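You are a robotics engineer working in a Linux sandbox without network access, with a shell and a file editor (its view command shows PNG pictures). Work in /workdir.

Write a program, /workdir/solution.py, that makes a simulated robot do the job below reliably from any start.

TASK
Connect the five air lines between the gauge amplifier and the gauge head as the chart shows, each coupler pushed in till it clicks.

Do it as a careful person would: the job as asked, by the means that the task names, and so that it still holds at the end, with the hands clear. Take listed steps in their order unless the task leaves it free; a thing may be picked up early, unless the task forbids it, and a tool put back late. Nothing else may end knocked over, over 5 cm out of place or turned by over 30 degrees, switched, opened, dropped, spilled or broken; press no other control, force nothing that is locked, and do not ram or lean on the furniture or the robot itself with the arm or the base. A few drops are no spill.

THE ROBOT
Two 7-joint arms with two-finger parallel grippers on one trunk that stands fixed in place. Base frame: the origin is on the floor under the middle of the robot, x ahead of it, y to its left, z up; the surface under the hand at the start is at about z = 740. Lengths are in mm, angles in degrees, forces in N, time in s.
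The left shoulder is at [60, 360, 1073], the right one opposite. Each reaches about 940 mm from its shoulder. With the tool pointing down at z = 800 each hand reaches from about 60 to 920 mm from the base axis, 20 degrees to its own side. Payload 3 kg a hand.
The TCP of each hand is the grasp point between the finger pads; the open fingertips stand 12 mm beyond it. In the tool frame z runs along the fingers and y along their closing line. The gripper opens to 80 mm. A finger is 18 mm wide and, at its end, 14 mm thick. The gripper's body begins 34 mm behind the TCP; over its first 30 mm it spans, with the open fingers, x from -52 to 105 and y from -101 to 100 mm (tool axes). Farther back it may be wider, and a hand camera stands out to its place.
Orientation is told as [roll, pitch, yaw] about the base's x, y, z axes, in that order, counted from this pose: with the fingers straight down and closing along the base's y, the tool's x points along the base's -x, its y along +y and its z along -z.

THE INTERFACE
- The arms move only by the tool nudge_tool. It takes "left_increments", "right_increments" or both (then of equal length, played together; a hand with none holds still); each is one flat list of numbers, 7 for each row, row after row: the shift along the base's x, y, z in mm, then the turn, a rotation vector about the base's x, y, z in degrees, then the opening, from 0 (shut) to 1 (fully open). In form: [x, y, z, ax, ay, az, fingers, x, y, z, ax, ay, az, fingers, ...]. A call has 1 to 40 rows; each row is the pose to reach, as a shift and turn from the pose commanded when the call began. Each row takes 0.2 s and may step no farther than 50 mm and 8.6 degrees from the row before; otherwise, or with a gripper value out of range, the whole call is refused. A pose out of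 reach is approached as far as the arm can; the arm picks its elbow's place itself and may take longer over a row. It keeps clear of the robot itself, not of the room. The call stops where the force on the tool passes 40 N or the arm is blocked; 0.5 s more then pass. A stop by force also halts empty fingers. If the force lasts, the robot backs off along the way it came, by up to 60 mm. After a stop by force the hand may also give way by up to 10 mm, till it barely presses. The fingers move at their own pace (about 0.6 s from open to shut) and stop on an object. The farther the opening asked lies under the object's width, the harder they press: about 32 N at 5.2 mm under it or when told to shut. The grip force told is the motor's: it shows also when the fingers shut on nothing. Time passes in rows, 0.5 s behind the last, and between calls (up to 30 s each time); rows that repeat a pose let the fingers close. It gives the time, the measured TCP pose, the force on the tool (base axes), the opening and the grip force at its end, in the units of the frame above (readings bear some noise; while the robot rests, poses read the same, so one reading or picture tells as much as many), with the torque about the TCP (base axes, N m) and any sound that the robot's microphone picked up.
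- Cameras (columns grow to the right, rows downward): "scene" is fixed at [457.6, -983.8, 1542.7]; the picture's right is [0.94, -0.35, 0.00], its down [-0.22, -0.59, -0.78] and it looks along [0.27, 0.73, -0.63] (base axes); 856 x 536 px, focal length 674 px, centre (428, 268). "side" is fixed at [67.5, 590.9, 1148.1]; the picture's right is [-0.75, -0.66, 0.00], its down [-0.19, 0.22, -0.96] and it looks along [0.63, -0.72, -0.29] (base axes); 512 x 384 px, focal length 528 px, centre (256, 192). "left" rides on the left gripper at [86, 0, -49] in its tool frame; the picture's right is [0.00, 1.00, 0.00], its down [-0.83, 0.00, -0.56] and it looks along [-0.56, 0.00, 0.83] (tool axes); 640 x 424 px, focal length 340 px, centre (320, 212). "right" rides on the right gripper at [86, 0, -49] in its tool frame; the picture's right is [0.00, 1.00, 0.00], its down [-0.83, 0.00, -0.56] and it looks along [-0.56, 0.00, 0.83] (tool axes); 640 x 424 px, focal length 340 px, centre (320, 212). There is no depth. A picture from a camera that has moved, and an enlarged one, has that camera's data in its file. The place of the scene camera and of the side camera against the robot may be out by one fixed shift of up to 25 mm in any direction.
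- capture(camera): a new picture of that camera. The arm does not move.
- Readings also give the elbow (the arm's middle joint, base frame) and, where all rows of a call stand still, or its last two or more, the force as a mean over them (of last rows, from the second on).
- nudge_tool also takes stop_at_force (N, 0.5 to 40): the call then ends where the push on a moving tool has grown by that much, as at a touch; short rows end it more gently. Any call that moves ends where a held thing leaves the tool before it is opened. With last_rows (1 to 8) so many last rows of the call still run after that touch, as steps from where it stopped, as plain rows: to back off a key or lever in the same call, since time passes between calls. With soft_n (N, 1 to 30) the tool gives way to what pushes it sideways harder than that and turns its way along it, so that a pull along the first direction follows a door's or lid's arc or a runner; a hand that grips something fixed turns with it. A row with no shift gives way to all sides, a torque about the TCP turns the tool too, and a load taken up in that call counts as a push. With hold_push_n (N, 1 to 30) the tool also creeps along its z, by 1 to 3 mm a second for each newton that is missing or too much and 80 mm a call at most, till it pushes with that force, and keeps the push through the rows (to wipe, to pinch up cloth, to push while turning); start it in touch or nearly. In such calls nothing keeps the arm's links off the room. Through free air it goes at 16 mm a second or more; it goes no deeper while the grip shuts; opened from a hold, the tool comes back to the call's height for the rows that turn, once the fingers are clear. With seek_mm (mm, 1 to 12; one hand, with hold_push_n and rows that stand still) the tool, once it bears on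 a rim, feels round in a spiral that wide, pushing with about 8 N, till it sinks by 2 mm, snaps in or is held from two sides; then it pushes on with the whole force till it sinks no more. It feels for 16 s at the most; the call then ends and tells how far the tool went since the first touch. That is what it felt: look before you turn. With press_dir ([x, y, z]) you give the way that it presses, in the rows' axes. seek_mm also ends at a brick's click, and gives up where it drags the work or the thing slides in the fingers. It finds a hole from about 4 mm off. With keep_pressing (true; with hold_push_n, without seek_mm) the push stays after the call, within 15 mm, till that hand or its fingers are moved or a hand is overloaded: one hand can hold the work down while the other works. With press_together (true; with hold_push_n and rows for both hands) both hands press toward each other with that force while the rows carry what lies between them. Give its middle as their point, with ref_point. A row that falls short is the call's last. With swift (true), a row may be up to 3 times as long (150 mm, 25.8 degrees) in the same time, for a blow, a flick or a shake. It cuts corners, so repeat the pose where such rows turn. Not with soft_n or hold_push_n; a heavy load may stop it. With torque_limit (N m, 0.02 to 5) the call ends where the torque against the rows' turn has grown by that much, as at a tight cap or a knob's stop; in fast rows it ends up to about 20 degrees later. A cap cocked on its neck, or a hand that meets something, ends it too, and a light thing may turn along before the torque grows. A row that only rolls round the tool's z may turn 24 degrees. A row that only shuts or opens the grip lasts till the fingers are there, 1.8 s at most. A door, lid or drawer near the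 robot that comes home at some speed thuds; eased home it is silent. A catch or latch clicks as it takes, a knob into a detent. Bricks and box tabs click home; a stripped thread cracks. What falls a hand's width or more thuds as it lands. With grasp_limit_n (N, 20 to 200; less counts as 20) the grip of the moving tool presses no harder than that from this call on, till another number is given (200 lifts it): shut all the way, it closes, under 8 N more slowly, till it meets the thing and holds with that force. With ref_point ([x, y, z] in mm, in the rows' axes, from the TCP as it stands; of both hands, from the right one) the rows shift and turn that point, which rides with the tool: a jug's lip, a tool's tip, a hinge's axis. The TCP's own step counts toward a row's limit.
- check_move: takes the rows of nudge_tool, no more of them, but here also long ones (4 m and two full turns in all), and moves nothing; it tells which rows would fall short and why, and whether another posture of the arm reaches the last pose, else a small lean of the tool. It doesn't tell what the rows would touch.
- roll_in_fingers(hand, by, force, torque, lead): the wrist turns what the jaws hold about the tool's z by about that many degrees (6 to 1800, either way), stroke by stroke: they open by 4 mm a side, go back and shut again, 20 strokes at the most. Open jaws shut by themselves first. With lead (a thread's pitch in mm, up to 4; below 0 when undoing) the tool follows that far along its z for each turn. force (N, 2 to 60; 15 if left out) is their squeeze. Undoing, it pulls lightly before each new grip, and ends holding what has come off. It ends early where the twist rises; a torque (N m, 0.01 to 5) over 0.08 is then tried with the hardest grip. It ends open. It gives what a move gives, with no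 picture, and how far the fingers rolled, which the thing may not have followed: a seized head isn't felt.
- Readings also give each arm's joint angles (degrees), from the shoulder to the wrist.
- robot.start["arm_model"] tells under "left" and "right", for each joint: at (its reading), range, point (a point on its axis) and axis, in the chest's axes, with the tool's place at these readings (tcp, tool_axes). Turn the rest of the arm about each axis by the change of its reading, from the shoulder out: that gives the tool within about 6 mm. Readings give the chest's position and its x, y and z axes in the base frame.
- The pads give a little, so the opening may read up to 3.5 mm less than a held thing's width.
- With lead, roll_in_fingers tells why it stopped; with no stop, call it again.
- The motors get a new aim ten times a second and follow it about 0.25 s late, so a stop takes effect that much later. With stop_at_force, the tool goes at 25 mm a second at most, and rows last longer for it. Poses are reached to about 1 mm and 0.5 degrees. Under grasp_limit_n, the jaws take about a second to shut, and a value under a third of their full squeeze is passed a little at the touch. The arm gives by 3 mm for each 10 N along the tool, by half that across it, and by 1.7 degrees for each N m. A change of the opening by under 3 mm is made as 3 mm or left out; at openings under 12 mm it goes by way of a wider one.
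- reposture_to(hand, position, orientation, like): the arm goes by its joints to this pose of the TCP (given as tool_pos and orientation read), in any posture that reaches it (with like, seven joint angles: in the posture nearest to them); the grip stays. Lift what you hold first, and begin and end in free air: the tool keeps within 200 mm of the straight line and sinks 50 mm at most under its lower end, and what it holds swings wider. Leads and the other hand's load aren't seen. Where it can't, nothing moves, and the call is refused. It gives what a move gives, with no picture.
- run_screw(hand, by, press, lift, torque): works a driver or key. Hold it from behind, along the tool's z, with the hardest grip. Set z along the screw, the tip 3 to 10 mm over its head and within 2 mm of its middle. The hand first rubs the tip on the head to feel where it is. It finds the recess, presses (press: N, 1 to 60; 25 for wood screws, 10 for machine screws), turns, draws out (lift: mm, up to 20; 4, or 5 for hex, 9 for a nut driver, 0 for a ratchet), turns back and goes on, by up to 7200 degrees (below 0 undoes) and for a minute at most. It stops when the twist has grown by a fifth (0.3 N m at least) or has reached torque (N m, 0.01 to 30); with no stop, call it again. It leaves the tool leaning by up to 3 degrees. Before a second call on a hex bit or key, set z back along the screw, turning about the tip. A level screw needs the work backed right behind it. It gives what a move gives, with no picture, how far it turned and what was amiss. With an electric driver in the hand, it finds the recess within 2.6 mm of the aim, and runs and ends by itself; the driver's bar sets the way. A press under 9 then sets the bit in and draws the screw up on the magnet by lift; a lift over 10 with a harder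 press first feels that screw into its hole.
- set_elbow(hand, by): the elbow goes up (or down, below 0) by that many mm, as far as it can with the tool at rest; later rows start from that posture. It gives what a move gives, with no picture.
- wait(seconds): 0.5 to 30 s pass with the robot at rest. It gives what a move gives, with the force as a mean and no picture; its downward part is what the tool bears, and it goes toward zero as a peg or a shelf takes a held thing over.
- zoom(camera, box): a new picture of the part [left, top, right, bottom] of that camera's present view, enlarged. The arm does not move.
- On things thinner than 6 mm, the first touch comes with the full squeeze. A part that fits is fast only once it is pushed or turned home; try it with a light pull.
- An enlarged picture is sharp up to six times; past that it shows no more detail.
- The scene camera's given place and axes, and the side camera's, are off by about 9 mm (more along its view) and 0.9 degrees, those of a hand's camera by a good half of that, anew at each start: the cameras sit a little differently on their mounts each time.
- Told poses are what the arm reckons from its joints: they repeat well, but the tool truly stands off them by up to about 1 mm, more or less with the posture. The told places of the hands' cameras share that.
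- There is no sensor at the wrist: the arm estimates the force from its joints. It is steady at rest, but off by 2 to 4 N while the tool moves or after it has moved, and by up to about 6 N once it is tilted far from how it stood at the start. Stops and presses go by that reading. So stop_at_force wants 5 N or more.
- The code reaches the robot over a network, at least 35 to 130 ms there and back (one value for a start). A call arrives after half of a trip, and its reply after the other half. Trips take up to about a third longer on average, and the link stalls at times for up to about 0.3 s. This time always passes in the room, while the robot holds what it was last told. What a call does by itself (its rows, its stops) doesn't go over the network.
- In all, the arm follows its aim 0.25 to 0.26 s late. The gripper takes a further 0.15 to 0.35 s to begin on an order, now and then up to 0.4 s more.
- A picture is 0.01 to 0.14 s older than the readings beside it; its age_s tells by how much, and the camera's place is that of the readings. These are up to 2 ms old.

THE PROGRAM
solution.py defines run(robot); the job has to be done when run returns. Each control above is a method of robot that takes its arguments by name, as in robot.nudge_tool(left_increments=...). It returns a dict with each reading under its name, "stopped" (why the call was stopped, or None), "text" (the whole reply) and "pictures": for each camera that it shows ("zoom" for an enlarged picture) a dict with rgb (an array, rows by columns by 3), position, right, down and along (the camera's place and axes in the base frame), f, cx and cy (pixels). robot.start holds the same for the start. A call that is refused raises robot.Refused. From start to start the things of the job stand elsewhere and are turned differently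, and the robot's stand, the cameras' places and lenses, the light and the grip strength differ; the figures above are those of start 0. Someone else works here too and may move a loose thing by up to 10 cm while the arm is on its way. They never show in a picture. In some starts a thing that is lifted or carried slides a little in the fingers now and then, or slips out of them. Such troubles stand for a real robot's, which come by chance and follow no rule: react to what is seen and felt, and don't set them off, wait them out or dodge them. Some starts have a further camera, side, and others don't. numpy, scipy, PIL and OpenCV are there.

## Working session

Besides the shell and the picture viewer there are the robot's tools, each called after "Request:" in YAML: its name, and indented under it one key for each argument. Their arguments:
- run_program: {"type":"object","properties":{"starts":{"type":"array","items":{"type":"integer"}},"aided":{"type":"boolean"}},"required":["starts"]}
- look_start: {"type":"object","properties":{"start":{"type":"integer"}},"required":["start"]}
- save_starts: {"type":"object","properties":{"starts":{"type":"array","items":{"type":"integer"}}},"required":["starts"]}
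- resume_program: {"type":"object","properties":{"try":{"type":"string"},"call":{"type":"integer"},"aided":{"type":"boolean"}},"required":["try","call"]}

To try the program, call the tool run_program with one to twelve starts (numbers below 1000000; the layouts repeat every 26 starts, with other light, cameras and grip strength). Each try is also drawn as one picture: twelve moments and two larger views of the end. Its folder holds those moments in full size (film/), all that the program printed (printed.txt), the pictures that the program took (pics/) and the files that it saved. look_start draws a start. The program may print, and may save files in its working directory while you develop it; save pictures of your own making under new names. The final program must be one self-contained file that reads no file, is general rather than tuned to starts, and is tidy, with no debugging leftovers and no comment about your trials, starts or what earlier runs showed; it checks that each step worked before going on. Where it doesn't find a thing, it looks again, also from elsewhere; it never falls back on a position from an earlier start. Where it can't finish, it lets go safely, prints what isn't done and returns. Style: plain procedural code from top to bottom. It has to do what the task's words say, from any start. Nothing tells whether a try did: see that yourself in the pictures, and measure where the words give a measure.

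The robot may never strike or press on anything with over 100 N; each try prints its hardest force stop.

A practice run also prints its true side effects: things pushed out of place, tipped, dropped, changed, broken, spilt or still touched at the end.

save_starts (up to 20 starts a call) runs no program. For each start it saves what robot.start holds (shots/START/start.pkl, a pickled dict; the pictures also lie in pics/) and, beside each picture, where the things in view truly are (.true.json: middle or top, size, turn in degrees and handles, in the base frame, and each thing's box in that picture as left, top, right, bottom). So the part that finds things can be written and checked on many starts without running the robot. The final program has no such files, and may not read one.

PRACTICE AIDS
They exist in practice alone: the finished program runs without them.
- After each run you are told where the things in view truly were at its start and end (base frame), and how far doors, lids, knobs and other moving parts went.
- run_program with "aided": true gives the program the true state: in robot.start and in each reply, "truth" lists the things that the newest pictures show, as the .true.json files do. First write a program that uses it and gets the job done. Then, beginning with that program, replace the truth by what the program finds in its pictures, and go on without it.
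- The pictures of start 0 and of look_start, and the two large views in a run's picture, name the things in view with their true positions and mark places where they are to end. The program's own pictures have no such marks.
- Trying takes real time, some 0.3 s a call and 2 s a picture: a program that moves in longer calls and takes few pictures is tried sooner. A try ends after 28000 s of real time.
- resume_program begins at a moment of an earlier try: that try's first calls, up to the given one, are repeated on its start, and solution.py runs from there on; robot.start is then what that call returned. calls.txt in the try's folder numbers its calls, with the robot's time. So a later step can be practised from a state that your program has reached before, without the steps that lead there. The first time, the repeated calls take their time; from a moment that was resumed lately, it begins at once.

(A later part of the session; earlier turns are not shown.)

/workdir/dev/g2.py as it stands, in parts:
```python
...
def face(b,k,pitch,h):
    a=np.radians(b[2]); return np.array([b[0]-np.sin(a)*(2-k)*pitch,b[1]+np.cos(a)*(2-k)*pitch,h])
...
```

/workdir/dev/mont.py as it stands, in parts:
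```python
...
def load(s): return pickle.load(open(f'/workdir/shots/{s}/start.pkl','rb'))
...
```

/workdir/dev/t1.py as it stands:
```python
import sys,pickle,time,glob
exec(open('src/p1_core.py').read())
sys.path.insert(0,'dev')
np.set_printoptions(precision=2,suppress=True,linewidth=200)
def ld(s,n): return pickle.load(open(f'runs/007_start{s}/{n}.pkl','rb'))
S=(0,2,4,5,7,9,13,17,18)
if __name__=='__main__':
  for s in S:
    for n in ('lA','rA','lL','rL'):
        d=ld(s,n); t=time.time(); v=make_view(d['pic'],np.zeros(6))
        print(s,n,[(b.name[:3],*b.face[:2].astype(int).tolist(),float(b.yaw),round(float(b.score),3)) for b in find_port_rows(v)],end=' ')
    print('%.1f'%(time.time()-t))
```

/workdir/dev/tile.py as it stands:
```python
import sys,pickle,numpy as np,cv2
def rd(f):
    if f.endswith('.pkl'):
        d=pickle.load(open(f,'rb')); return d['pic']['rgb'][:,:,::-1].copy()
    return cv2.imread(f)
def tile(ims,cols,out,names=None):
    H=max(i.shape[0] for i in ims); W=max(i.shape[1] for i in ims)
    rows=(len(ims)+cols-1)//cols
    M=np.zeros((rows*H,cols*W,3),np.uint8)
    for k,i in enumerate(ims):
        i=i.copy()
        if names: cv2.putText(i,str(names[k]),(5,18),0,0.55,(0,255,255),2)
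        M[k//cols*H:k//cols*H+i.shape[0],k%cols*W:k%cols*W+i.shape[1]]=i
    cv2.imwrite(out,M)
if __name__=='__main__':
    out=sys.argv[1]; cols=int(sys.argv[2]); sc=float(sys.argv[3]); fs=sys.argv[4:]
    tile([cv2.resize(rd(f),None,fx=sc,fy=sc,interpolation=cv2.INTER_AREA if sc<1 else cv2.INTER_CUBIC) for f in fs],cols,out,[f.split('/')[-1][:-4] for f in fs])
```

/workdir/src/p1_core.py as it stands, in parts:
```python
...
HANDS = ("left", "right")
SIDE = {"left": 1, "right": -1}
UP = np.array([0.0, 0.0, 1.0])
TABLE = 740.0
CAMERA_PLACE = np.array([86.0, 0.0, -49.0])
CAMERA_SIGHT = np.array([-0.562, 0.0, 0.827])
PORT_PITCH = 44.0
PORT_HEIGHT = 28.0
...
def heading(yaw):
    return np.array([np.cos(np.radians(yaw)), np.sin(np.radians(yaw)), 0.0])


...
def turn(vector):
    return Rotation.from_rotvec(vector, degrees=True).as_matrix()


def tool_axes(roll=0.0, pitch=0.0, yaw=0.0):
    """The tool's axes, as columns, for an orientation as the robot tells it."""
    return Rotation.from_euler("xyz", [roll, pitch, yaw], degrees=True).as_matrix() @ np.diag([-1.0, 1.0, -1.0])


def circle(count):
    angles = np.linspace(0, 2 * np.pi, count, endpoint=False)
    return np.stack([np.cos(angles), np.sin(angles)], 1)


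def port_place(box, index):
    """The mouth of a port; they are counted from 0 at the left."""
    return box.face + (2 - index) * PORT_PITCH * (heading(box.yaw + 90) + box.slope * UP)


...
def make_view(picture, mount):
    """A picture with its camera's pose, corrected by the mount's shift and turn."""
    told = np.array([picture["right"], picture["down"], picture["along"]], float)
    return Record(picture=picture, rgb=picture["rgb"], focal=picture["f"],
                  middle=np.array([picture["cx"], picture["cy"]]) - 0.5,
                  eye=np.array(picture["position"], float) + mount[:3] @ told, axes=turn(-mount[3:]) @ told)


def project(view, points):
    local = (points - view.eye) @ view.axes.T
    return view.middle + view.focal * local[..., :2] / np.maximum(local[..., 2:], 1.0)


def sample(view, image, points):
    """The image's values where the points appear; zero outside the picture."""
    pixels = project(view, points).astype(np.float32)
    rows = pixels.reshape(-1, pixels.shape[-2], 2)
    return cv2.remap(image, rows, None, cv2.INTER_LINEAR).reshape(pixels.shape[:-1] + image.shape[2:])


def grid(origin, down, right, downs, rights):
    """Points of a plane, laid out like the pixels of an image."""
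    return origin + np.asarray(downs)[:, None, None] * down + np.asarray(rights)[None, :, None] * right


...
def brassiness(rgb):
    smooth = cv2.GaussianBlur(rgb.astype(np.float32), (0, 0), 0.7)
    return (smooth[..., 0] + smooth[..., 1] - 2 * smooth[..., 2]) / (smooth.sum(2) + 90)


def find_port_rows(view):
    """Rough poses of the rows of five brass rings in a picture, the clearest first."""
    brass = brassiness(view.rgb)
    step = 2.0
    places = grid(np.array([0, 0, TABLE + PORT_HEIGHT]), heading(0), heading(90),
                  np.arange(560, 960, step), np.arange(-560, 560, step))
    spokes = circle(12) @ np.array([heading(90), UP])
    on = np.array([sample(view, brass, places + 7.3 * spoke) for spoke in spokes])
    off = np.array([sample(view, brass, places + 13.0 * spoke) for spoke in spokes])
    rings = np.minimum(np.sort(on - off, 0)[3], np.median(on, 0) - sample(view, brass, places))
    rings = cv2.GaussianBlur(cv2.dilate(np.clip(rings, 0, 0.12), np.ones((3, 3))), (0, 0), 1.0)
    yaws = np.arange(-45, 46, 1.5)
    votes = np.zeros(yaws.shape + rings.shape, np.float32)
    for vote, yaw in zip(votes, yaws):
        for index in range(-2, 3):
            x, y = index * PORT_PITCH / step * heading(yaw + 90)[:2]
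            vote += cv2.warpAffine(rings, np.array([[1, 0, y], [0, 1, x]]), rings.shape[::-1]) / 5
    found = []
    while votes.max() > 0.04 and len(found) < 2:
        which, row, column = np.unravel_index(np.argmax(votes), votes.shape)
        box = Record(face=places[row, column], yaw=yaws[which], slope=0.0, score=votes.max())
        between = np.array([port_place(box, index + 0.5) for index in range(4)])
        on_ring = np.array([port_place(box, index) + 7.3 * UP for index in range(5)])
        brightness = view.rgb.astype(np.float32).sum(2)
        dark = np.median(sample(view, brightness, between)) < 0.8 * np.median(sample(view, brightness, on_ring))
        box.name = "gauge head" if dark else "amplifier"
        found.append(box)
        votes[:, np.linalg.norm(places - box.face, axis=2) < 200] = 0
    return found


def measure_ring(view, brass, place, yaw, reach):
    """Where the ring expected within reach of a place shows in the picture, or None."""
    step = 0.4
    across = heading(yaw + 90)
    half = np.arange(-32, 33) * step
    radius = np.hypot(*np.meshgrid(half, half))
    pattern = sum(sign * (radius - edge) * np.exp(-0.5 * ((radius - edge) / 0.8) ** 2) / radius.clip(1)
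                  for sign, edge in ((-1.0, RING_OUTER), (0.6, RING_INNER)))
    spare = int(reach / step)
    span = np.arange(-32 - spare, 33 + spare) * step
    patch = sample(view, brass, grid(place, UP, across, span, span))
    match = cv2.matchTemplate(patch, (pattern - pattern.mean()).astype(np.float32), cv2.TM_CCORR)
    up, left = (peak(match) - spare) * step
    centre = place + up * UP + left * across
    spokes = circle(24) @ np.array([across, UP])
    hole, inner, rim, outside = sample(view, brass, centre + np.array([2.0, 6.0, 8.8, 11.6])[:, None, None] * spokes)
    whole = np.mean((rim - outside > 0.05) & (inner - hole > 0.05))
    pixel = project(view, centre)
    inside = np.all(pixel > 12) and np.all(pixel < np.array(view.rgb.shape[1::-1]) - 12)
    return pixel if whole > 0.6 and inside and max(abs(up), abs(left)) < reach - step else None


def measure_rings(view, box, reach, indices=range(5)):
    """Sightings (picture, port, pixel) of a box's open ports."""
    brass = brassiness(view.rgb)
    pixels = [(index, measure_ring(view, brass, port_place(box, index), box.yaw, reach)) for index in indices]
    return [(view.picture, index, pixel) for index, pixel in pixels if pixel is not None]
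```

View /workdir/dev/v/a.png

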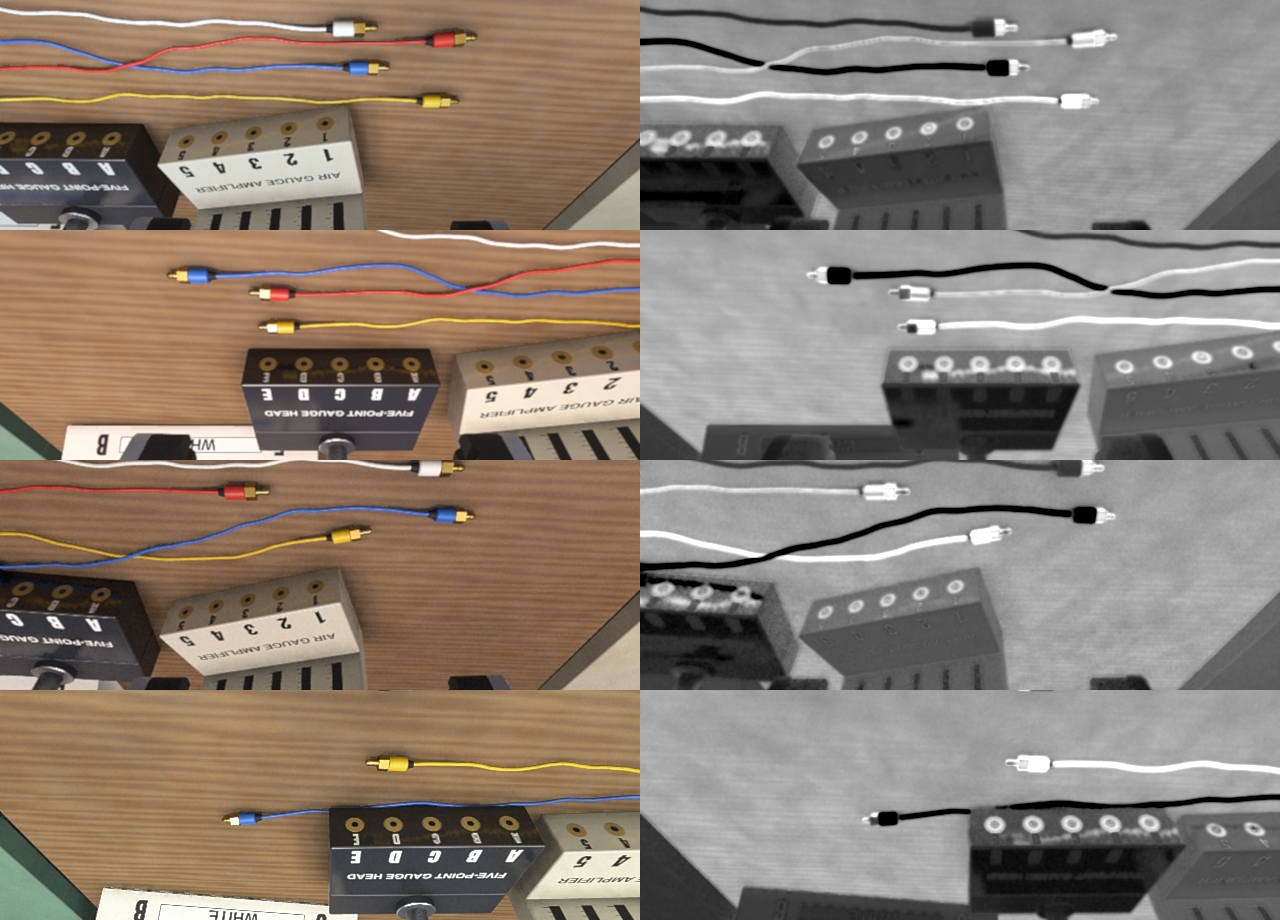

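```bash
cd /workdir; python3 - <<'E'
s=open('src/p1_core.py').read()
a=s.index('def find_port_rows'); b=s.index('def measure_ring(')
s=s[:a]+'''def find_port_rows(view):
    """Rough poses of the boxes whose five brass rings show in a picture, the clearest first."""
    brass = brassiness(view.rgb)
    brightness = view.rgb.astype(np.float32).sum(2)
    step = 2.0
    places = grid(np.array([0, 0, TABLE + PORT_HEIGHT]), heading(0), heading(90),
                  np.arange(560, 960, step), np.arange(-560, 560, step))
    spokes = circle(12) @ np.array([heading(90), UP])
    on = np.array([sample(view, brass, places + 7.3 * spoke) for spoke in spokes])
    off = np.array([sample(view, brass, places + 13.5 * spoke) for spoke in spokes])
    around = np.mean([sample(view, brightness, places + 7.3 * spoke) for spoke in spokes], 0)
    holed = sample(view, brightness, places) < 0.9 * around
    rings = np.clip(np.sort(on - off, 0)[4], 0, 0.12) * holed
    rings = cv2.GaussianBlur(cv2.dilate(rings, np.ones((3, 3))), (0, 0), 1.0)
    rows = [(yaw, pitch) for yaw in np.arange(-45, 46, 1.5) for pitch in PORT_PITCH + np.arange(-3, 4, 1.5)]
    best, which = np.zeros_like(rings), np.zeros(rings.shape, int)
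    for number, (yaw, pitch) in enumerate(rows):
        shifts = np.outer(np.arange(-2, 3), pitch / step * heading(yaw + 90)[:2])
        five = np.array([cv2.warpAffine(rings, np.array([[1, 0, y], [0, 1, x]]), rings.shape[::-1]) for x, y in shifts])
        vote = (five.mean(0) + five.min(0)) / 2
        which[vote > best] = number
        best = np.maximum(best, vote)
    found = []
    while best.max() > 0.04 and len(found) < 2:
        at = np.unravel_index(np.argmax(best), best.shape)
        box = Record(face=places[at], yaw=rows[which[at]][0], slope=0.0, score=best[at])
        between = np.array([port_place(box, index + 0.5) for index in range(4)])
        dark = np.median(sample(view, brightness, between)) < 0.75 * around[at]
        box.name = "gauge head" if dark else "amplifier"
        found.append(box)
        best[np.linalg.norm(places - box.face, axis=2) < 200] = 0
    return found


'''+s[b:]
open('src/p1_core.py','w').write(s)
E
sed -i "s/for n in ('lA','rA','lL','rL')/for n in ('lA','rA','lV0','rV0')/" dev/t1.py; python3 dev/t1.py
```

```text
0 lA [('amp', 778, -32, 10.5, 0.116)] 0 rA [('amp', 776, -38, 12.0, 0.118), ('gau', 766, -286, -6.0, 0.116)] 0 lV0 [('amp', 780, -28, 10.5, 0.117)] 0 rV0 [('gau', 768, -286, -6.0, 0.116)] 0.6
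2 lA [('amp', 754, -6, 9.0, 0.114)] 2 rA [('amp', 768, -6, 9.0, 0.118), ('gau', 722, -274, -7.5, 0.113)] 2 lV0 [('amp', 752, -8, 9.0, 0.116)] 2 rV0 [('gau', 724, -272, -7.5, 0.109)] 0.6
4 lA [('amp', 722, 136, 4.5, 0.113)] 4 rA [('gau', 720, -142, -7.5, 0.116)] 4 lV0 [('amp', 722, 132, 4.5, 0.116)] 4 rV0 [('gau', 724, -140, -7.5, 0.119)] 0.6
5 lA [('amp', 780, 84, 1.5, 0.116)] 5 rA [('amp', 784, 86, 1.5, 0.117), ('gau', 742, -188, 0.0, 0.115)] 5 lV0 [('amp', 782, 80, 1.5, 0.118)] 5 rV0 [('gau', 742, -188, 0.0, 0.118)] 0.6
7 lA [('amp', 734, 94, -1.5, 0.116)] 7 rA [('gau', 712, -162, -1.5, 0.117), ('amp', 728, 58, -1.5, 0.046)] 7 lV0 [('amp', 730, 96, -1.5, 0.118)] 7 rV0 [('gau', 714, -164, -1.5, 0.119)] 0.6
9 lA [('amp', 772, 92, 12.0, 0.114), ('gau', 782, -166, 0.0, 0.044)] 9 rA [('gau', 776, -176, 0.0, 0.114), ('amp', 774, 40, 13.5, 0.048)] 9 lV0 [('amp', 774, 90, 10.5, 0.116)] 9 rV0 [('gau', 780, -178, 0.0, 0.116)] 0.6
13 lA [('gau', 778, -78, 1.5, 0.117), ('amp', 786, 192, 3.0, 0.115)] 13 rA [('gau', 776, -66, 1.5, 0.115)] 13 lV0 [('amp', 786, 190, 3.0, 0.117)] 13 rV0 [('gau', 774, -70, 1.5, 0.116)] 0.6
17 lA [('amp', 756, 122, 1.5, 0.118)] 17 rA [('gau', 738, -142, -1.5, 0.117), ('amp', 766, 74, 1.5, 0.056)] 17 lV0 [('amp', 756, 120, 1.5, 0.118)] 17 rV0 [('gau', 738, -142, -1.5, 0.117)] 0.6
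18 lA [('amp', 788, 82, 16.5, 0.109)] 18 rA [('gau', 774, -182, -9.0, 0.112), ('amp', 814, 52, 15.0, 0.061)] 18 lV0 [('amp', 790, 80, 16.5, 0.117)] 18 rV0 [('gau', 768, -184, -7.5, 0.117)] 0.7
```

```bash
cd /workdir; sed -i 's/while best.max() > 0.04 and/while best.max() > 0.085 and/' src/p1_core.py; cat >> src/p1_core.py <<'E'


def fit_box(box, sightings, mount, free_mount=False):
    """The box's pose, and the camera's mount if that is left free, that explain ring sightings."""
    def unpack(x):
        return Record(**{**vars(box), "face": x[:3], "yaw": x[3], "slope": x[4]}), x[5:] if free_mount else mount

    def misses(x):
        pose, trial = unpack(x)
        out = [x[4:5] / 0.03, (x[2:3] - TABLE - PORT_HEIGHT) / 6, (x[3:4] - box.yaw) / 6]
        for picture, index, pixel in sightings:
            view, place = make_view(picture, trial), port_place(pose, index)
            out.append((project(view, place) - pixel) * np.linalg.norm(place - view.eye) / view.focal / 0.3)
        return np.concatenate(out + [trial / [4, 4, 8, 0.6, 0.6, 0.6] * free_mount])

    start = np.r_[box.face, box.yaw, box.slope, mount if free_mount else []]
    fit = least_squares(misses, start, loss="soft_l1", x_scale="jac")
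    return *unpack(fit.x), 0.3 * np.sqrt(np.mean(fit.fun[3:-6] ** 2))
E
cat > dev/t3.py <<'E'
exec(open('dev/t1.py').read().split("if __name__")[0])
def frompose(d,h):
    p=dict(d['pic']); R=tool_axes(*d['read'][h+'_orientation']); a=np.arcsin(.562)
    p['position']=np.array(d['read'][h+'_tool_pos'])+R@CAMERA_PLACE; p['right']=R@[0,1,0]; p['along']=R@[-np.sin(a),0,np.cos(a)]; p['down']=R@[-np.cos(a),0,-np.sin(a)]; return p
def calib(s,h,alt=False,names=('V0','V3','V1','V2','A'),pr=True):
    name='amplifier' if h=='left' else 'gauge head'; mount=np.zeros(6); si=[]; box=None; cnt=[]
    for n in names:
        d=ld(s,h[0]+n); v=make_view(frompose(d,h) if alt else d['pic'],mount)
        if box is None: box=[b for b in find_port_rows(v) if b.name==name][0]
        m=measure_rings(v,box,10); si+=m; cnt.append(len(m))
        box,mount,rms=fit_box(box,si,mount,True)
    t=[t for n in names for t in ld(s,h[0]+n)['truth'] if t['name'].endswith(name)][0]
    c=box.face+heading(box.yaw)*(75 if h=='left' else 85)
    if pr: print(s,h[0],cnt,'rms %.2f'%rms,mount,'z %.1f sl %.1f'%(box.face[2],box.slope*176),'err',c[:2]-t['centre'][:2],'%.1f'%(box.yaw-90-t['yaw']))
    return box,mount,si
if __name__=='__main__':
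  for alt in (0,1):
    for s in S:
        for h in HANDS: calib(s,h,alt)
E
python3 dev/t3.py
```

```text
0 l [4, 5, 5, 3, 1] rms 0.07 [-4.35 -0.57  3.68 -0.53 -0.16 -0.03] z 772.3 sl 0.1 err [-1.39 -0.23] 0.1
0 r [5, 5, 4, 5, 5] rms 0.41 [-1.04  3.53 -2.1   0.33  0.61 -0.12] z 766.1 sl -0.7 err [1.14 0.5 ] 0.2
2 l [5, 5, 4, 3, 3] rms 0.21 [-3.83  6.42 -4.03  0.07  0.34  0.17] z 768.0 sl -0.2 err [-0.25  0.38] -0.5
2 r [2, 5, 4, 3, 5] rms 0.47 [ 1.   -3.32  2.03 -0.6  -0.37  0.88] z 770.4 sl 1.9 err [-0.36 -0.67] -0.3
4 l [5, 5, 5, 4, 5] rms 0.15 [ 1.03  6.29 -2.48 -0.   -0.45  0.27] z 767.9 sl 0.4 err [ 0.24 -0.73] -0.3
4 r [4, 5, 4, 5, 5] rms 0.62 [ 2.74 -2.11  0.15 -0.39  0.09  1.61] z 771.0 sl 2.8 err [-0.48 -0.81] -0.8
5 l [5, 5, 5, 4, 5] rms 0.11 [ 1.31  0.64 -2.55 -0.42 -0.76  0.09] z 772.3 sl -0.2 err [-0.89 -1.01] -0.2
5 r [5, 4, 4, 4, 5] rms 0.51 [ 4.38  0.66  5.19  0.04 -0.09  0.08] z 770.0 sl -0.6 err [0.26 1.19] 0.5
7 l [5, 4, 3, 3, 4] rms 0.30 [ 0.52 -3.11  4.59  0.12  0.53  1.12] z 766.7 sl 0.6 err [-0.08 -0.09] -0.5
7 r [4, 5, 4, 4, 5] rms 0.38 [ 1.   -1.21  3.03  0.22  0.08 -0.52] z 773.4 sl -1.7 err [0.12 1.46] 0.3
9 l [5, 5, 4, 3, 2] rms 0.13 [-1.25 -0.62 -7.74  0.12  0.16  0.02] z 766.8 sl 1.3 err [-0.11  0.98] -0.4
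9 r [5, 5, 2, 5, 4] rms 0.33 [-1.79  3.41 -3.09 -0.46  0.05 -0.22] z 767.5 sl -1.3 err [ 0.2  -0.36] 0.3
13 l [5, 5, 5, 4, 5] rms 0.10 [-0.48 -4.53  1.78  0.01 -0.28  0.06] z 767.8 sl 0.0 err [-0.59  0.19] -0.5
13 r [3, 3, 5, 4, 5] rms 0.66 [-3.77 -1.81  9.38  0.21  0.17  0.89] z 771.6 sl 1.4 err [0.63 0.32] -0.5
17 l [5, 5, 4, 3, 5] rms 0.13 [ 3.04  1.01 -1.99  0.16 -0.31  0.08] z 768.4 sl -0.2 err [ 0.59 -0.7 ] 0.2
17 r [5, 4, 2, 4, 2] rms 0.26 [ 1.03  0.13 -8.64  0.45  0.14 -0.17] z 769.1 sl 0.7 err [ 0.02 -0.92] -0.5
18 l [5, 5, 5, 2, 2] rms 0.08 [ 0.33  1.24 -8.22  0.12  0.11  0.2 ] z 768.3 sl -0.5 err [0.69 0.9 ] -0.1
18 r [3, 5, 2, 4, 5] rms 0.32 [-0.48  0.34  9.09  0.79 -0.11  0.01] z 768.7 sl -1.4 err [ 1.08 -0.87] -0.4
0 l [4, 5, 5, 3, 1] rms 0.18 [-3.73 -2.91  5.01 -0.66 -0.3  -0.05] z 770.2 sl 0.2 err [-2.59 -0.46] 0.3
0 r [5, 5, 4, 5, 5] rms 0.48 [-1.73  2.09 -1.3   0.12  0.86 -0.12] z 764.3 sl -0.9 err [0.15 1.68] 0.3
2 l [5, 5, 4, 3, 3] rms 0.28 [-4.12  6.97 -4.91  0.11  0.33 -0.14] z 770.2 sl -0.6 err [-0.1  -0.21] -0.1
2 r [2, 5, 4, 3, 5] rms 0.24 [ 0.7  -2.62  2.01 -0.53 -0.17  0.36] z 770.2 sl 1.5 err [-0.12 -0.14] 0.2
4 l [5, 5, 5, 4, 5] rms 0.16 [ 0.53  5.32 -1.5  -0.   -0.25 -0.17] z 766.9 sl 0.1 err [-0.08  0.68] 0.1
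4 r [4, 5, 4, 5, 5] rms 0.53 [ 0.28 -2.16 -0.37 -0.37  0.43  1.47] z 770.9 sl 2.7 err [-0.58 -1.4 ] -0.7
5 l [5, 5, 5, 4, 5] rms 0.22 [ 0.49  0.21 -1.95 -0.35 -0.65  0.06] z 771.8 sl -0.8 err [-1.19 -0.67] -0.2
5 r [5, 4, 4, 4, 5] rms 0.44 [ 4.26 -0.02  5.07 -0.07 -0.02  0.18] z 769.6 sl -0.8 err [0.43 1.27] 0.4
7 l [5, 4, 3, 3, 4] rms 0.11 [-0.6  -1.35  3.16  0.27  0.74  0.17] z 769.6 sl -0.4 err [0.39 0.52] 0.4
7 r [5, 5, 4, 4, 5] rms 0.47 [-0.71 -0.71  1.88  0.09  0.4   0.2 ] z 774.0 sl 0.3 err [-0.05 -0.4 ] -0.3
9 l [4, 5, 4, 3, 2] rms 0.28 [-0.8   0.65 -9.02  0.19  0.1  -0.35] z 769.0 sl 0.9 err [0.58 1.46] -0.1
9 r [5, 5, 2, 5, 4] rms 0.33 [-0.75  4.93 -5.81 -0.43 -0.08 -0.45] z 769.7 sl -1.0 err [-0.45 -0.19] 0.5
13 l [5, 5, 5, 4, 5] rms 0.22 [-0.67 -5.98  2.84 -0.01 -0.26  0.3 ] z 766.6 sl 1.1 err [ 0.19 -0.56] -0.5
13 r [4, 5, 4, 5, 5] rms 0.64 [-3.65 -2.52  7.85 -0.05 -0.11  0.17] z 772.3 sl -1.0 err [-0.9  -0.19] -0.1
17 l [5, 5, 4, 3, 5] rms 0.24 [ 2.52  0.18 -0.79  0.13 -0.25 -0.04] z 766.9 sl -0.1 err [ 0.11 -0.28] 0.4
17 r [5, 4, 2, 4, 2] rms 0.41 [  1.65   0.53 -11.02   0.15  -0.05   0.67] z 771.7 sl 2.5 err [ 0.98 -1.32] -1.2
18 l [5, 5, 5, 2, 2] rms 0.09 [-0.14  0.7  -8.62  0.05  0.14 -0.04] z 768.6 sl -0.7 err [-0.32 -0.02] 0.2
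18 r [4, 5, 2, 5, 5] rms 0.43 [-0.96  0.52  9.71  0.87 -0.03 -0.08] z 768.2 sl -0.4 err [-0.22 -0.11] -0.0
```

```bash
cd /workdir; python3 - <<'E'
s=open('src/p1_core.py').read()
s=s.replace('''    brass = brassiness(view.rgb)
    pixels = [(index, measure_ring(view, brass,''','''    glossy = box.name == "gauge head"
    brass = view.rgb[..., :2].astype(np.float32).sum(2) / 500 if glossy else brassiness(view.rgb)
    pixels = [(index, measure_ring(view, brass,''')
s=s.replace("whole = np.mean((rim - outside > 0.05) & (inner - hole > 0.05))","whole = np.mean((rim - outside > 0.04) & (inner - hole > 0.025))")
open('src/p1_core.py','w').write(s)
E
sed -i 's/for alt in (0,1)/for alt in (0,)/' dev/t3.py; python3 dev/t3.py; cat > dev/t4.py <<'E'
exec(open('dev/t3.py').read().split("if __name__=='__main__':\n  for alt")[0])
from tile import tile
ims=[]
for s,h in ((13,'right'),(4,'right'),(7,'left'),(2,'right')):
    box,mount,si=calib(s,h,pr=False)
    for p,i,px in si[:20]:
        v=make_view(p,mount); sp=np.arange(-15,15,.4); P=port_place(box,i)
        im=sample(v,v.rgb,grid(P,-UP,heading(box.yaw-90),sp,sp))[:,:,::-1].copy(); im=np.clip(im*1.6,0,255).astype(np.uint8)
        cv2.putText(im,'%.1f'%(np.linalg.norm(project(v,P)-px)*np.linalg.norm(P-v.eye)/v.focal),(0,10),0,.4,(0,255,0)); ims.append(im)
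    ims+=[ims[0]*0]*(-len(ims)%20)
tile(ims,20,'dev/v/a.png')
E
python3 dev/t4.py
```

```text
0 l [4, 5, 5, 4, 4] rms 0.08 [-4.3  -0.45  3.65 -0.52 -0.18 -0.09] z 772.4 sl 0.1 err [-1.36 -0.18] 0.2
0 r [5, 5, 5, 5, 5] rms 0.05 [-1.11  3.37 -3.75  0.    0.58  0.13] z 767.8 sl -0.0 err [0.35 0.19] 0.0
2 l [5, 5, 5, 4, 5] rms 0.23 [-3.49  8.06 -3.94  0.47  0.23 -0.29] z 768.4 sl -0.7 err [-0.22  0.65] -0.1
2 r [4, 5, 4, 5, 5] rms 0.45 [ 1.45 -1.41  0.97 -0.17 -0.43  0.37] z 771.6 sl 0.3 err [-0.28 -0.2 ] 0.0
4 l [5, 5, 5, 5, 5] rms 0.16 [ 1.01  6.44 -2.51  0.02 -0.45  0.17] z 768.0 sl 0.3 err [ 0.28 -0.62] -0.2
4 r [5, 5, 5, 5, 5] rms 0.31 [ 2.51 -2.08 -0.2  -0.37  0.21  0.11] z 771.1 sl -0.2 err [-1.14  0.79] 0.3
5 l [5, 5, 5, 5, 5] rms 0.11 [ 1.32  0.65 -2.55 -0.42 -0.76  0.08] z 772.3 sl -0.2 err [-0.9  -1.01] -0.2
5 r [5, 5, 5, 5, 5] rms 0.36 [ 4.82  0.38  5.49  0.05 -0.15 -0.02] z 769.3 sl -0.5 err [-0.22  0.98] 0.3
7 l [5, 4, 3, 4, 5] rms 0.31 [ 0.87 -2.37  4.65  0.22  0.5   0.92] z 767.1 sl 0.0 err [0.12 0.26] -0.4
7 r [5, 5, 5, 5, 5] rms 0.27 [ 0.94 -3.16  4.16  0.06  0.03 -0.21] z 770.9 sl -1.1 err [-0.37  1.03] 0.0
9 l [5, 5, 4, 4, 4] rms 0.14 [-1.18 -0.25 -7.74  0.2   0.13 -0.19] z 766.9 sl 0.8 err [-0.13  1.06] -0.2
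9 r [5, 5, 5, 5, 5] rms 0.16 [-1.98  3.97 -3.43 -0.37  0.11 -0.07] z 768.1 sl -0.8 err [ 0.27 -0.56] 0.2
13 l [5, 5, 5, 5, 5] rms 0.11 [-0.49 -4.45  1.73  0.01 -0.28  0.07] z 767.9 sl 0.3 err [-0.55  0.22] -0.5
13 r [4, 5, 5, 5, 5] rms 0.10 [-3.71 -3.22  9.63 -0.06  0.09 -0.  ] z 770.9 sl 0.3 err [0.02 0.75] 0.0
17 l [5, 5, 5, 5, 5] rms 0.14 [ 2.8   0.88 -2.08  0.1  -0.26  0.35] z 768.4 sl 0.6 err [ 0.66 -0.82] 0.1
17 r [5, 5, 5, 4, 5] rms 0.06 [ 1.77  0.5  -8.12  0.61 -0.02 -0.55] z 768.4 sl -0.2 err [ 0.03 -0.88] -0.4
18 l [5, 5, 5, 3, 4] rms 0.09 [ 0.4   1.33 -8.24  0.12  0.1   0.18] z 768.4 sl -0.5 err [0.75 0.94] -0.1
18 r [5, 5, 5, 5, 5] rms 0.18 [-1.02 -0.47  9.81  0.78  0.03  0.05] z 768.1 sl 0.9 err [ 0.79 -0.06] -0.0
```

View /workdir/dev/v/a.png

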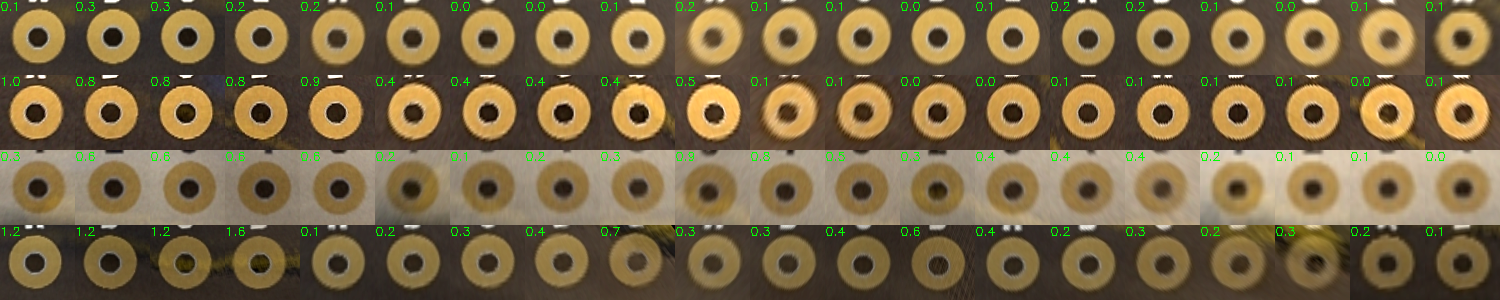

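```bash
cd /workdir; cat > dev/t5.py <<'E'
exec(open('dev/t3.py').read().split("if __name__=='__main__':\n  for alt")[0])
import os
if not os.path.exists('dev/mounts7.pkl'): pickle.dump({(s,h):calib(s,h,pr=False)[:2] for s in S for h in HANDS},open('dev/mounts7.pkl','wb'))
M=pickle.load(open('dev/mounts7.pkl','rb'))
if __name__=='__main__':
  D={}
  for s in S:
    for h in HANDS:
      for n in 'LA':
        d=ld(s,h[0]+n); v=make_view(d['pic'],M[s,h][1]); im=cv2.GaussianBlur(v.rgb.astype(np.float32),(0,0),.6)
        tb=np.median(im[70:200,100:540].reshape(-1,3),0)
        if n=='L': print(s,h[0],tb,np.log(tb/tb[1]),end=' | ' if h=='left' else '\n')
        for t in d['truth']:
            if not t['name'].endswith('coupler'): continue
            c=np.array(t['centre']); a=heading(t['yaw']-90*np.sign(c[1]+50)); px=project(v,c)
            if not(20<px[0]<620 and 10<px[1]<285): continue
            for nm,off in ((t['name'][:-8],-8),('brass',7),('boot',-21.5)):
                val=sample(v,im,grid(c+a*off,a,np.cross(a,UP),[-5,0,5] if off==-8 else [0],[-3,0,3] if off>-20 else [0])).reshape(-1,3)
                for x in val: D.setdefault(nm,[]).append(np.log((x+8)/(tb+8)))
  for k,x in D.items():
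    x=np.array(x); f=np.c_[x[:,1],x[:,0]-x[:,1],x[:,2]-x[:,1]]
    print(k,len(x),'G, R-G, B-G',*[np.percentile(f[:,i],[2,15,50,85,98]) for i in range(3)])
E
python3 dev/t5.py
```

```text
0 l [121.61  99.51  79.45] [ 0.2   0.   -0.23] | 0 r [124.5  100.47  79.95] [ 0.21  0.   -0.23]
2 l [148.28 127.18 105.93] [ 0.15  0.   -0.18] | 2 r [129.85 112.04  93.42] [ 0.15  0.   -0.18]
4 l [117.7   92.41  67.88] [ 0.24  0.   -0.31] | 4 r [144.6  110.73  80.55] [ 0.27  0.   -0.32]
5 l [132.43 108.39  87.58] [ 0.2   0.   -0.21] | 5 r [142.48 116.38  93.14] [ 0.2   0.   -0.22]
7 l [129.59 105.89  86.38] [ 0.2  0.  -0.2] | 7 r [144.26 115.65  93.08] [ 0.22  0.   -0.22]
9 l [150.98 126.55 104.7 ] [ 0.18  0.   -0.19] | 9 r [151.49 117.65  93.31] [ 0.25  0.   -0.23]
13 l [147.66 127.4   99.69] [ 0.15  0.   -0.25] | 13 r [141.68 116.99  89.69] [ 0.19  0.   -0.27]
17 l [121.36 101.23  84.09] [ 0.18  0.   -0.19] | 17 r [106.09  85.23  70.19] [ 0.22  0.   -0.19]
18 l [133.41 105.41  85.93] [ 0.24  0.   -0.2 ] | 18 r [116.42  96.57  78.88] [ 0.19  0.   -0.2 ]
blue 306 G, R-G, B-G [-0.51 -0.25  0.02  0.21  0.28] [-0.81 -0.76 -0.63 -0.54 -0.44] [0.54 0.64 0.7  0.77 0.8 ]
brass 474 G, R-G, B-G [-0.62 -0.22  0.21  0.54  0.74] [-0.57 -0.12 -0.03  0.01  0.66] [-0.67 -0.43 -0.36 -0.17  0.35]
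boot 158 G, R-G, B-G [-1.26 -0.94 -0.76 -0.56 -0.02] [-0.64 -0.24 -0.18 -0.03  0.53] [-0.59 -0.    0.2   0.27  0.63]
red 243 G, R-G, B-G [-0.97 -0.71 -0.41 -0.18 -0.04] [0.36 0.57 0.72 0.91 0.97] [-0.    0.09  0.13  0.17  0.2 ]
green 261 G, R-G, B-G [-0.15  0.16  0.27  0.41  0.49] [-1.17 -1.07 -0.94 -0.76 -0.64] [-0.36 -0.32 -0.26 -0.17 -0.09]
white 297 G, R-G, B-G [0.43 0.53 0.65 0.74 0.8 ] [-0.24 -0.21 -0.19 -0.17 -0.15] [0.16 0.17 0.2  0.22 0.25]
yellow 315 G, R-G, B-G [-0.07  0.27  0.46  0.58  0.64] [-0.13 -0.07 -0.03 -0.    0.02] [-1.42 -1.23 -0.87 -0.6  -0.49]
```

```bash
cd /workdir; cat > src/p4_motion.py <<'E'


# ---------------------------------------------------------------- moving and looking

def hand_pose(job, hand):
    return np.array(job.reading[hand + "_tool_pos"], float), tool_axes(*job.reading[hand + "_orientation"])


def hand_force(job, hand):
    return np.array(job.reading[hand + "_contact_force"], float)


def rotation_between(start, end):
    return Rotation.from_matrix(end @ start.T).as_rotvec(degrees=True)


def rows_through(start, poses, step):
    """Shifts and turns, counted from the start pose, that lead through the poses."""
    rows, (place, axes) = [], start
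    for next_place, next_axes in poses:
        swing = rotation_between(axes, next_axes)
        count = int(np.ceil(max(np.linalg.norm(next_place - place) / step, np.linalg.norm(swing) / min(8, step), 0.1)))
        for part in np.arange(1, count + 1) / count:
            rows.append(np.r_[place + part * (next_place - place) - start[0],
                              rotation_between(start[1], turn(part * swing) @ axes)])
        place, axes = next_place, next_axes
    return rows


def play(job, rows, **options):
    """Plays rows of shift and turn for one or both hands. False if the robot stopped them."""
    count = max(map(len, rows.values()))
    increments = {}
    for hand, own in rows.items():
        padded = list(own) + [own[-1]] * (count - len(own))
        increments[hand + "_increments"] = [float(x) for row in padded for x in (*row, job.opening[hand] / 80)]
    job.reading = job.robot.nudge_tool(**increments, **options)
    return not job.reading["stopped"]


def move_hands(job, paths, step=45.0, rest=1, **options):
    """Moves each hand through its poses. False if the robot stopped on the way."""
    rows = {hand: rows_through(hand_pose(job, hand), poses, step) for hand, poses in paths.items()}
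    count = max(map(len, rows.values())) + rest
    rows = {hand: own + [own[-1]] * (count - len(own)) for hand, own in rows.items()}
    for first in range(0, count, 40):
        part = {}
        for hand, own in rows.items():
            base = own[first - 1] if first else np.zeros(6)
            part[hand] = [np.r_[row[:3] - base[:3], rotation_between(turn(base[3:]), turn(row[3:]))]
                          for row in own[first:first + 40]]
        if not play(job, part, **options):
            return False
    return True


def move(job, hand, *poses, **options):
    return move_hands(job, {hand: poses}, **options)


def set_opening(job, hand, opening):
    job.opening[hand] = opening
    play(job, {hand: [np.zeros(6)] * 4})
    return job.reading[hand + "_width"]


def look(job, hand):
    return make_view(job.robot.capture(camera=hand)["pictures"][hand], job.mount[hand])


def look_closer(job, hand, view, place, size):
    """An enlarged picture of what lies within a size of a place that the view shows."""
    height, width = view.rgb.shape[:2]
    half = np.clip(view.focal * size / np.linalg.norm(place - view.eye), 40, height / 2) * np.array([1.5, 1.0])
    middle = np.clip(project(view, place), half, np.array([width, height]) - half)
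    box = [int(round(x)) for x in (*(middle - half), *(middle + half))]
    return make_view(job.robot.zoom(camera=hand, box=box)["pictures"]["zoom"], job.mount[hand])


def viewpoint(target, axes, distance):
    """The hand's pose from which its camera looks at a target."""
    return target - axes @ (CAMERA_PLACE + distance * CAMERA_SIGHT), axes


def lookout(hand):
    return np.array([550.0, 270.0 * SIDE[hand], 1160.0]), tool_axes(pitch=8)


def parking(hand):
    return np.array([500.0, 450.0 * SIDE[hand], 1120.0]), tool_axes(pitch=8)
E
cat > dev/dbg.py <<'E'


import pickle as _pk
np.set_printoptions(precision=1,suppress=True,linewidth=220)
def keep(job,name,view,**kw):
    _pk.dump(dict(pic=view.picture,mount=dict(job.mount),read={k:v for k,v in job.reading.items() if k not in('pictures','arm_model')},**kw),open(name+'.pkl','wb'))
E
cat > dev/e16.py <<'E'
def run(robot):
    job=Record(robot=robot,reading=robot.start,opening=dict(left=80,right=80),mount=dict(left=np.zeros(6),right=np.zeros(6)))
    move_hands(job,{h:[(np.array([570,170 if h=='left' else -200,1010.]),tool_axes(0,-12,0))] for h in HANDS})
    boxes={}
    for h in HANDS:
        for b in find_port_rows(look(job,h)): boxes[b.name]=b
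    for h,o,name in (('left','right','amplifier'),('right','left','gauge head')):
        box=boxes[name]; si=[]; out=[]
        for k,(p,y,d) in enumerate(((-22,0,210),(-12,32,210),(0,0,200),(-12,-32,210))):
            move_hands(job,{h:[viewpoint(box.face,tool_axes(0,p,box.yaw+y),d)],o:[parking(o)]},rest=2)
            v=look(job,h); m=measure_rings(v,box,10); si+=m
            box,job.mount[h],rms=fit_box(box,si,job.mount[h],True); out.append('%d/%.2f'%(len(m),rms))
            keep(job,h[0]+'V%d'%k,v)
        print(name,out,job.mount[h],box.face,'%.1f %.1f'%(box.yaw,box.slope*176)); boxes[name]=box
        move(job,h,lookout(h))
    move(job,'right',(np.array([640,-400,1080.]),tool_axes(0,-24,-15))); keep(job,'rC',look(job,'right'),boxes=boxes)
    move_hands(job,{h:[lookout(h)] for h in HANDS},rest=2)
    for h in HANDS:
        L=robot.capture(camera=h); keep(job,h[0]+'L',make_view(L['pictures'][h],job.mount[h]),truth=L['truth'],boxes=boxes)
    print(list(L))
E
cat src/p1_core.py src/p4_motion.py dev/dbg.py dev/e16.py > solution.py
```

```text
(no output)
```

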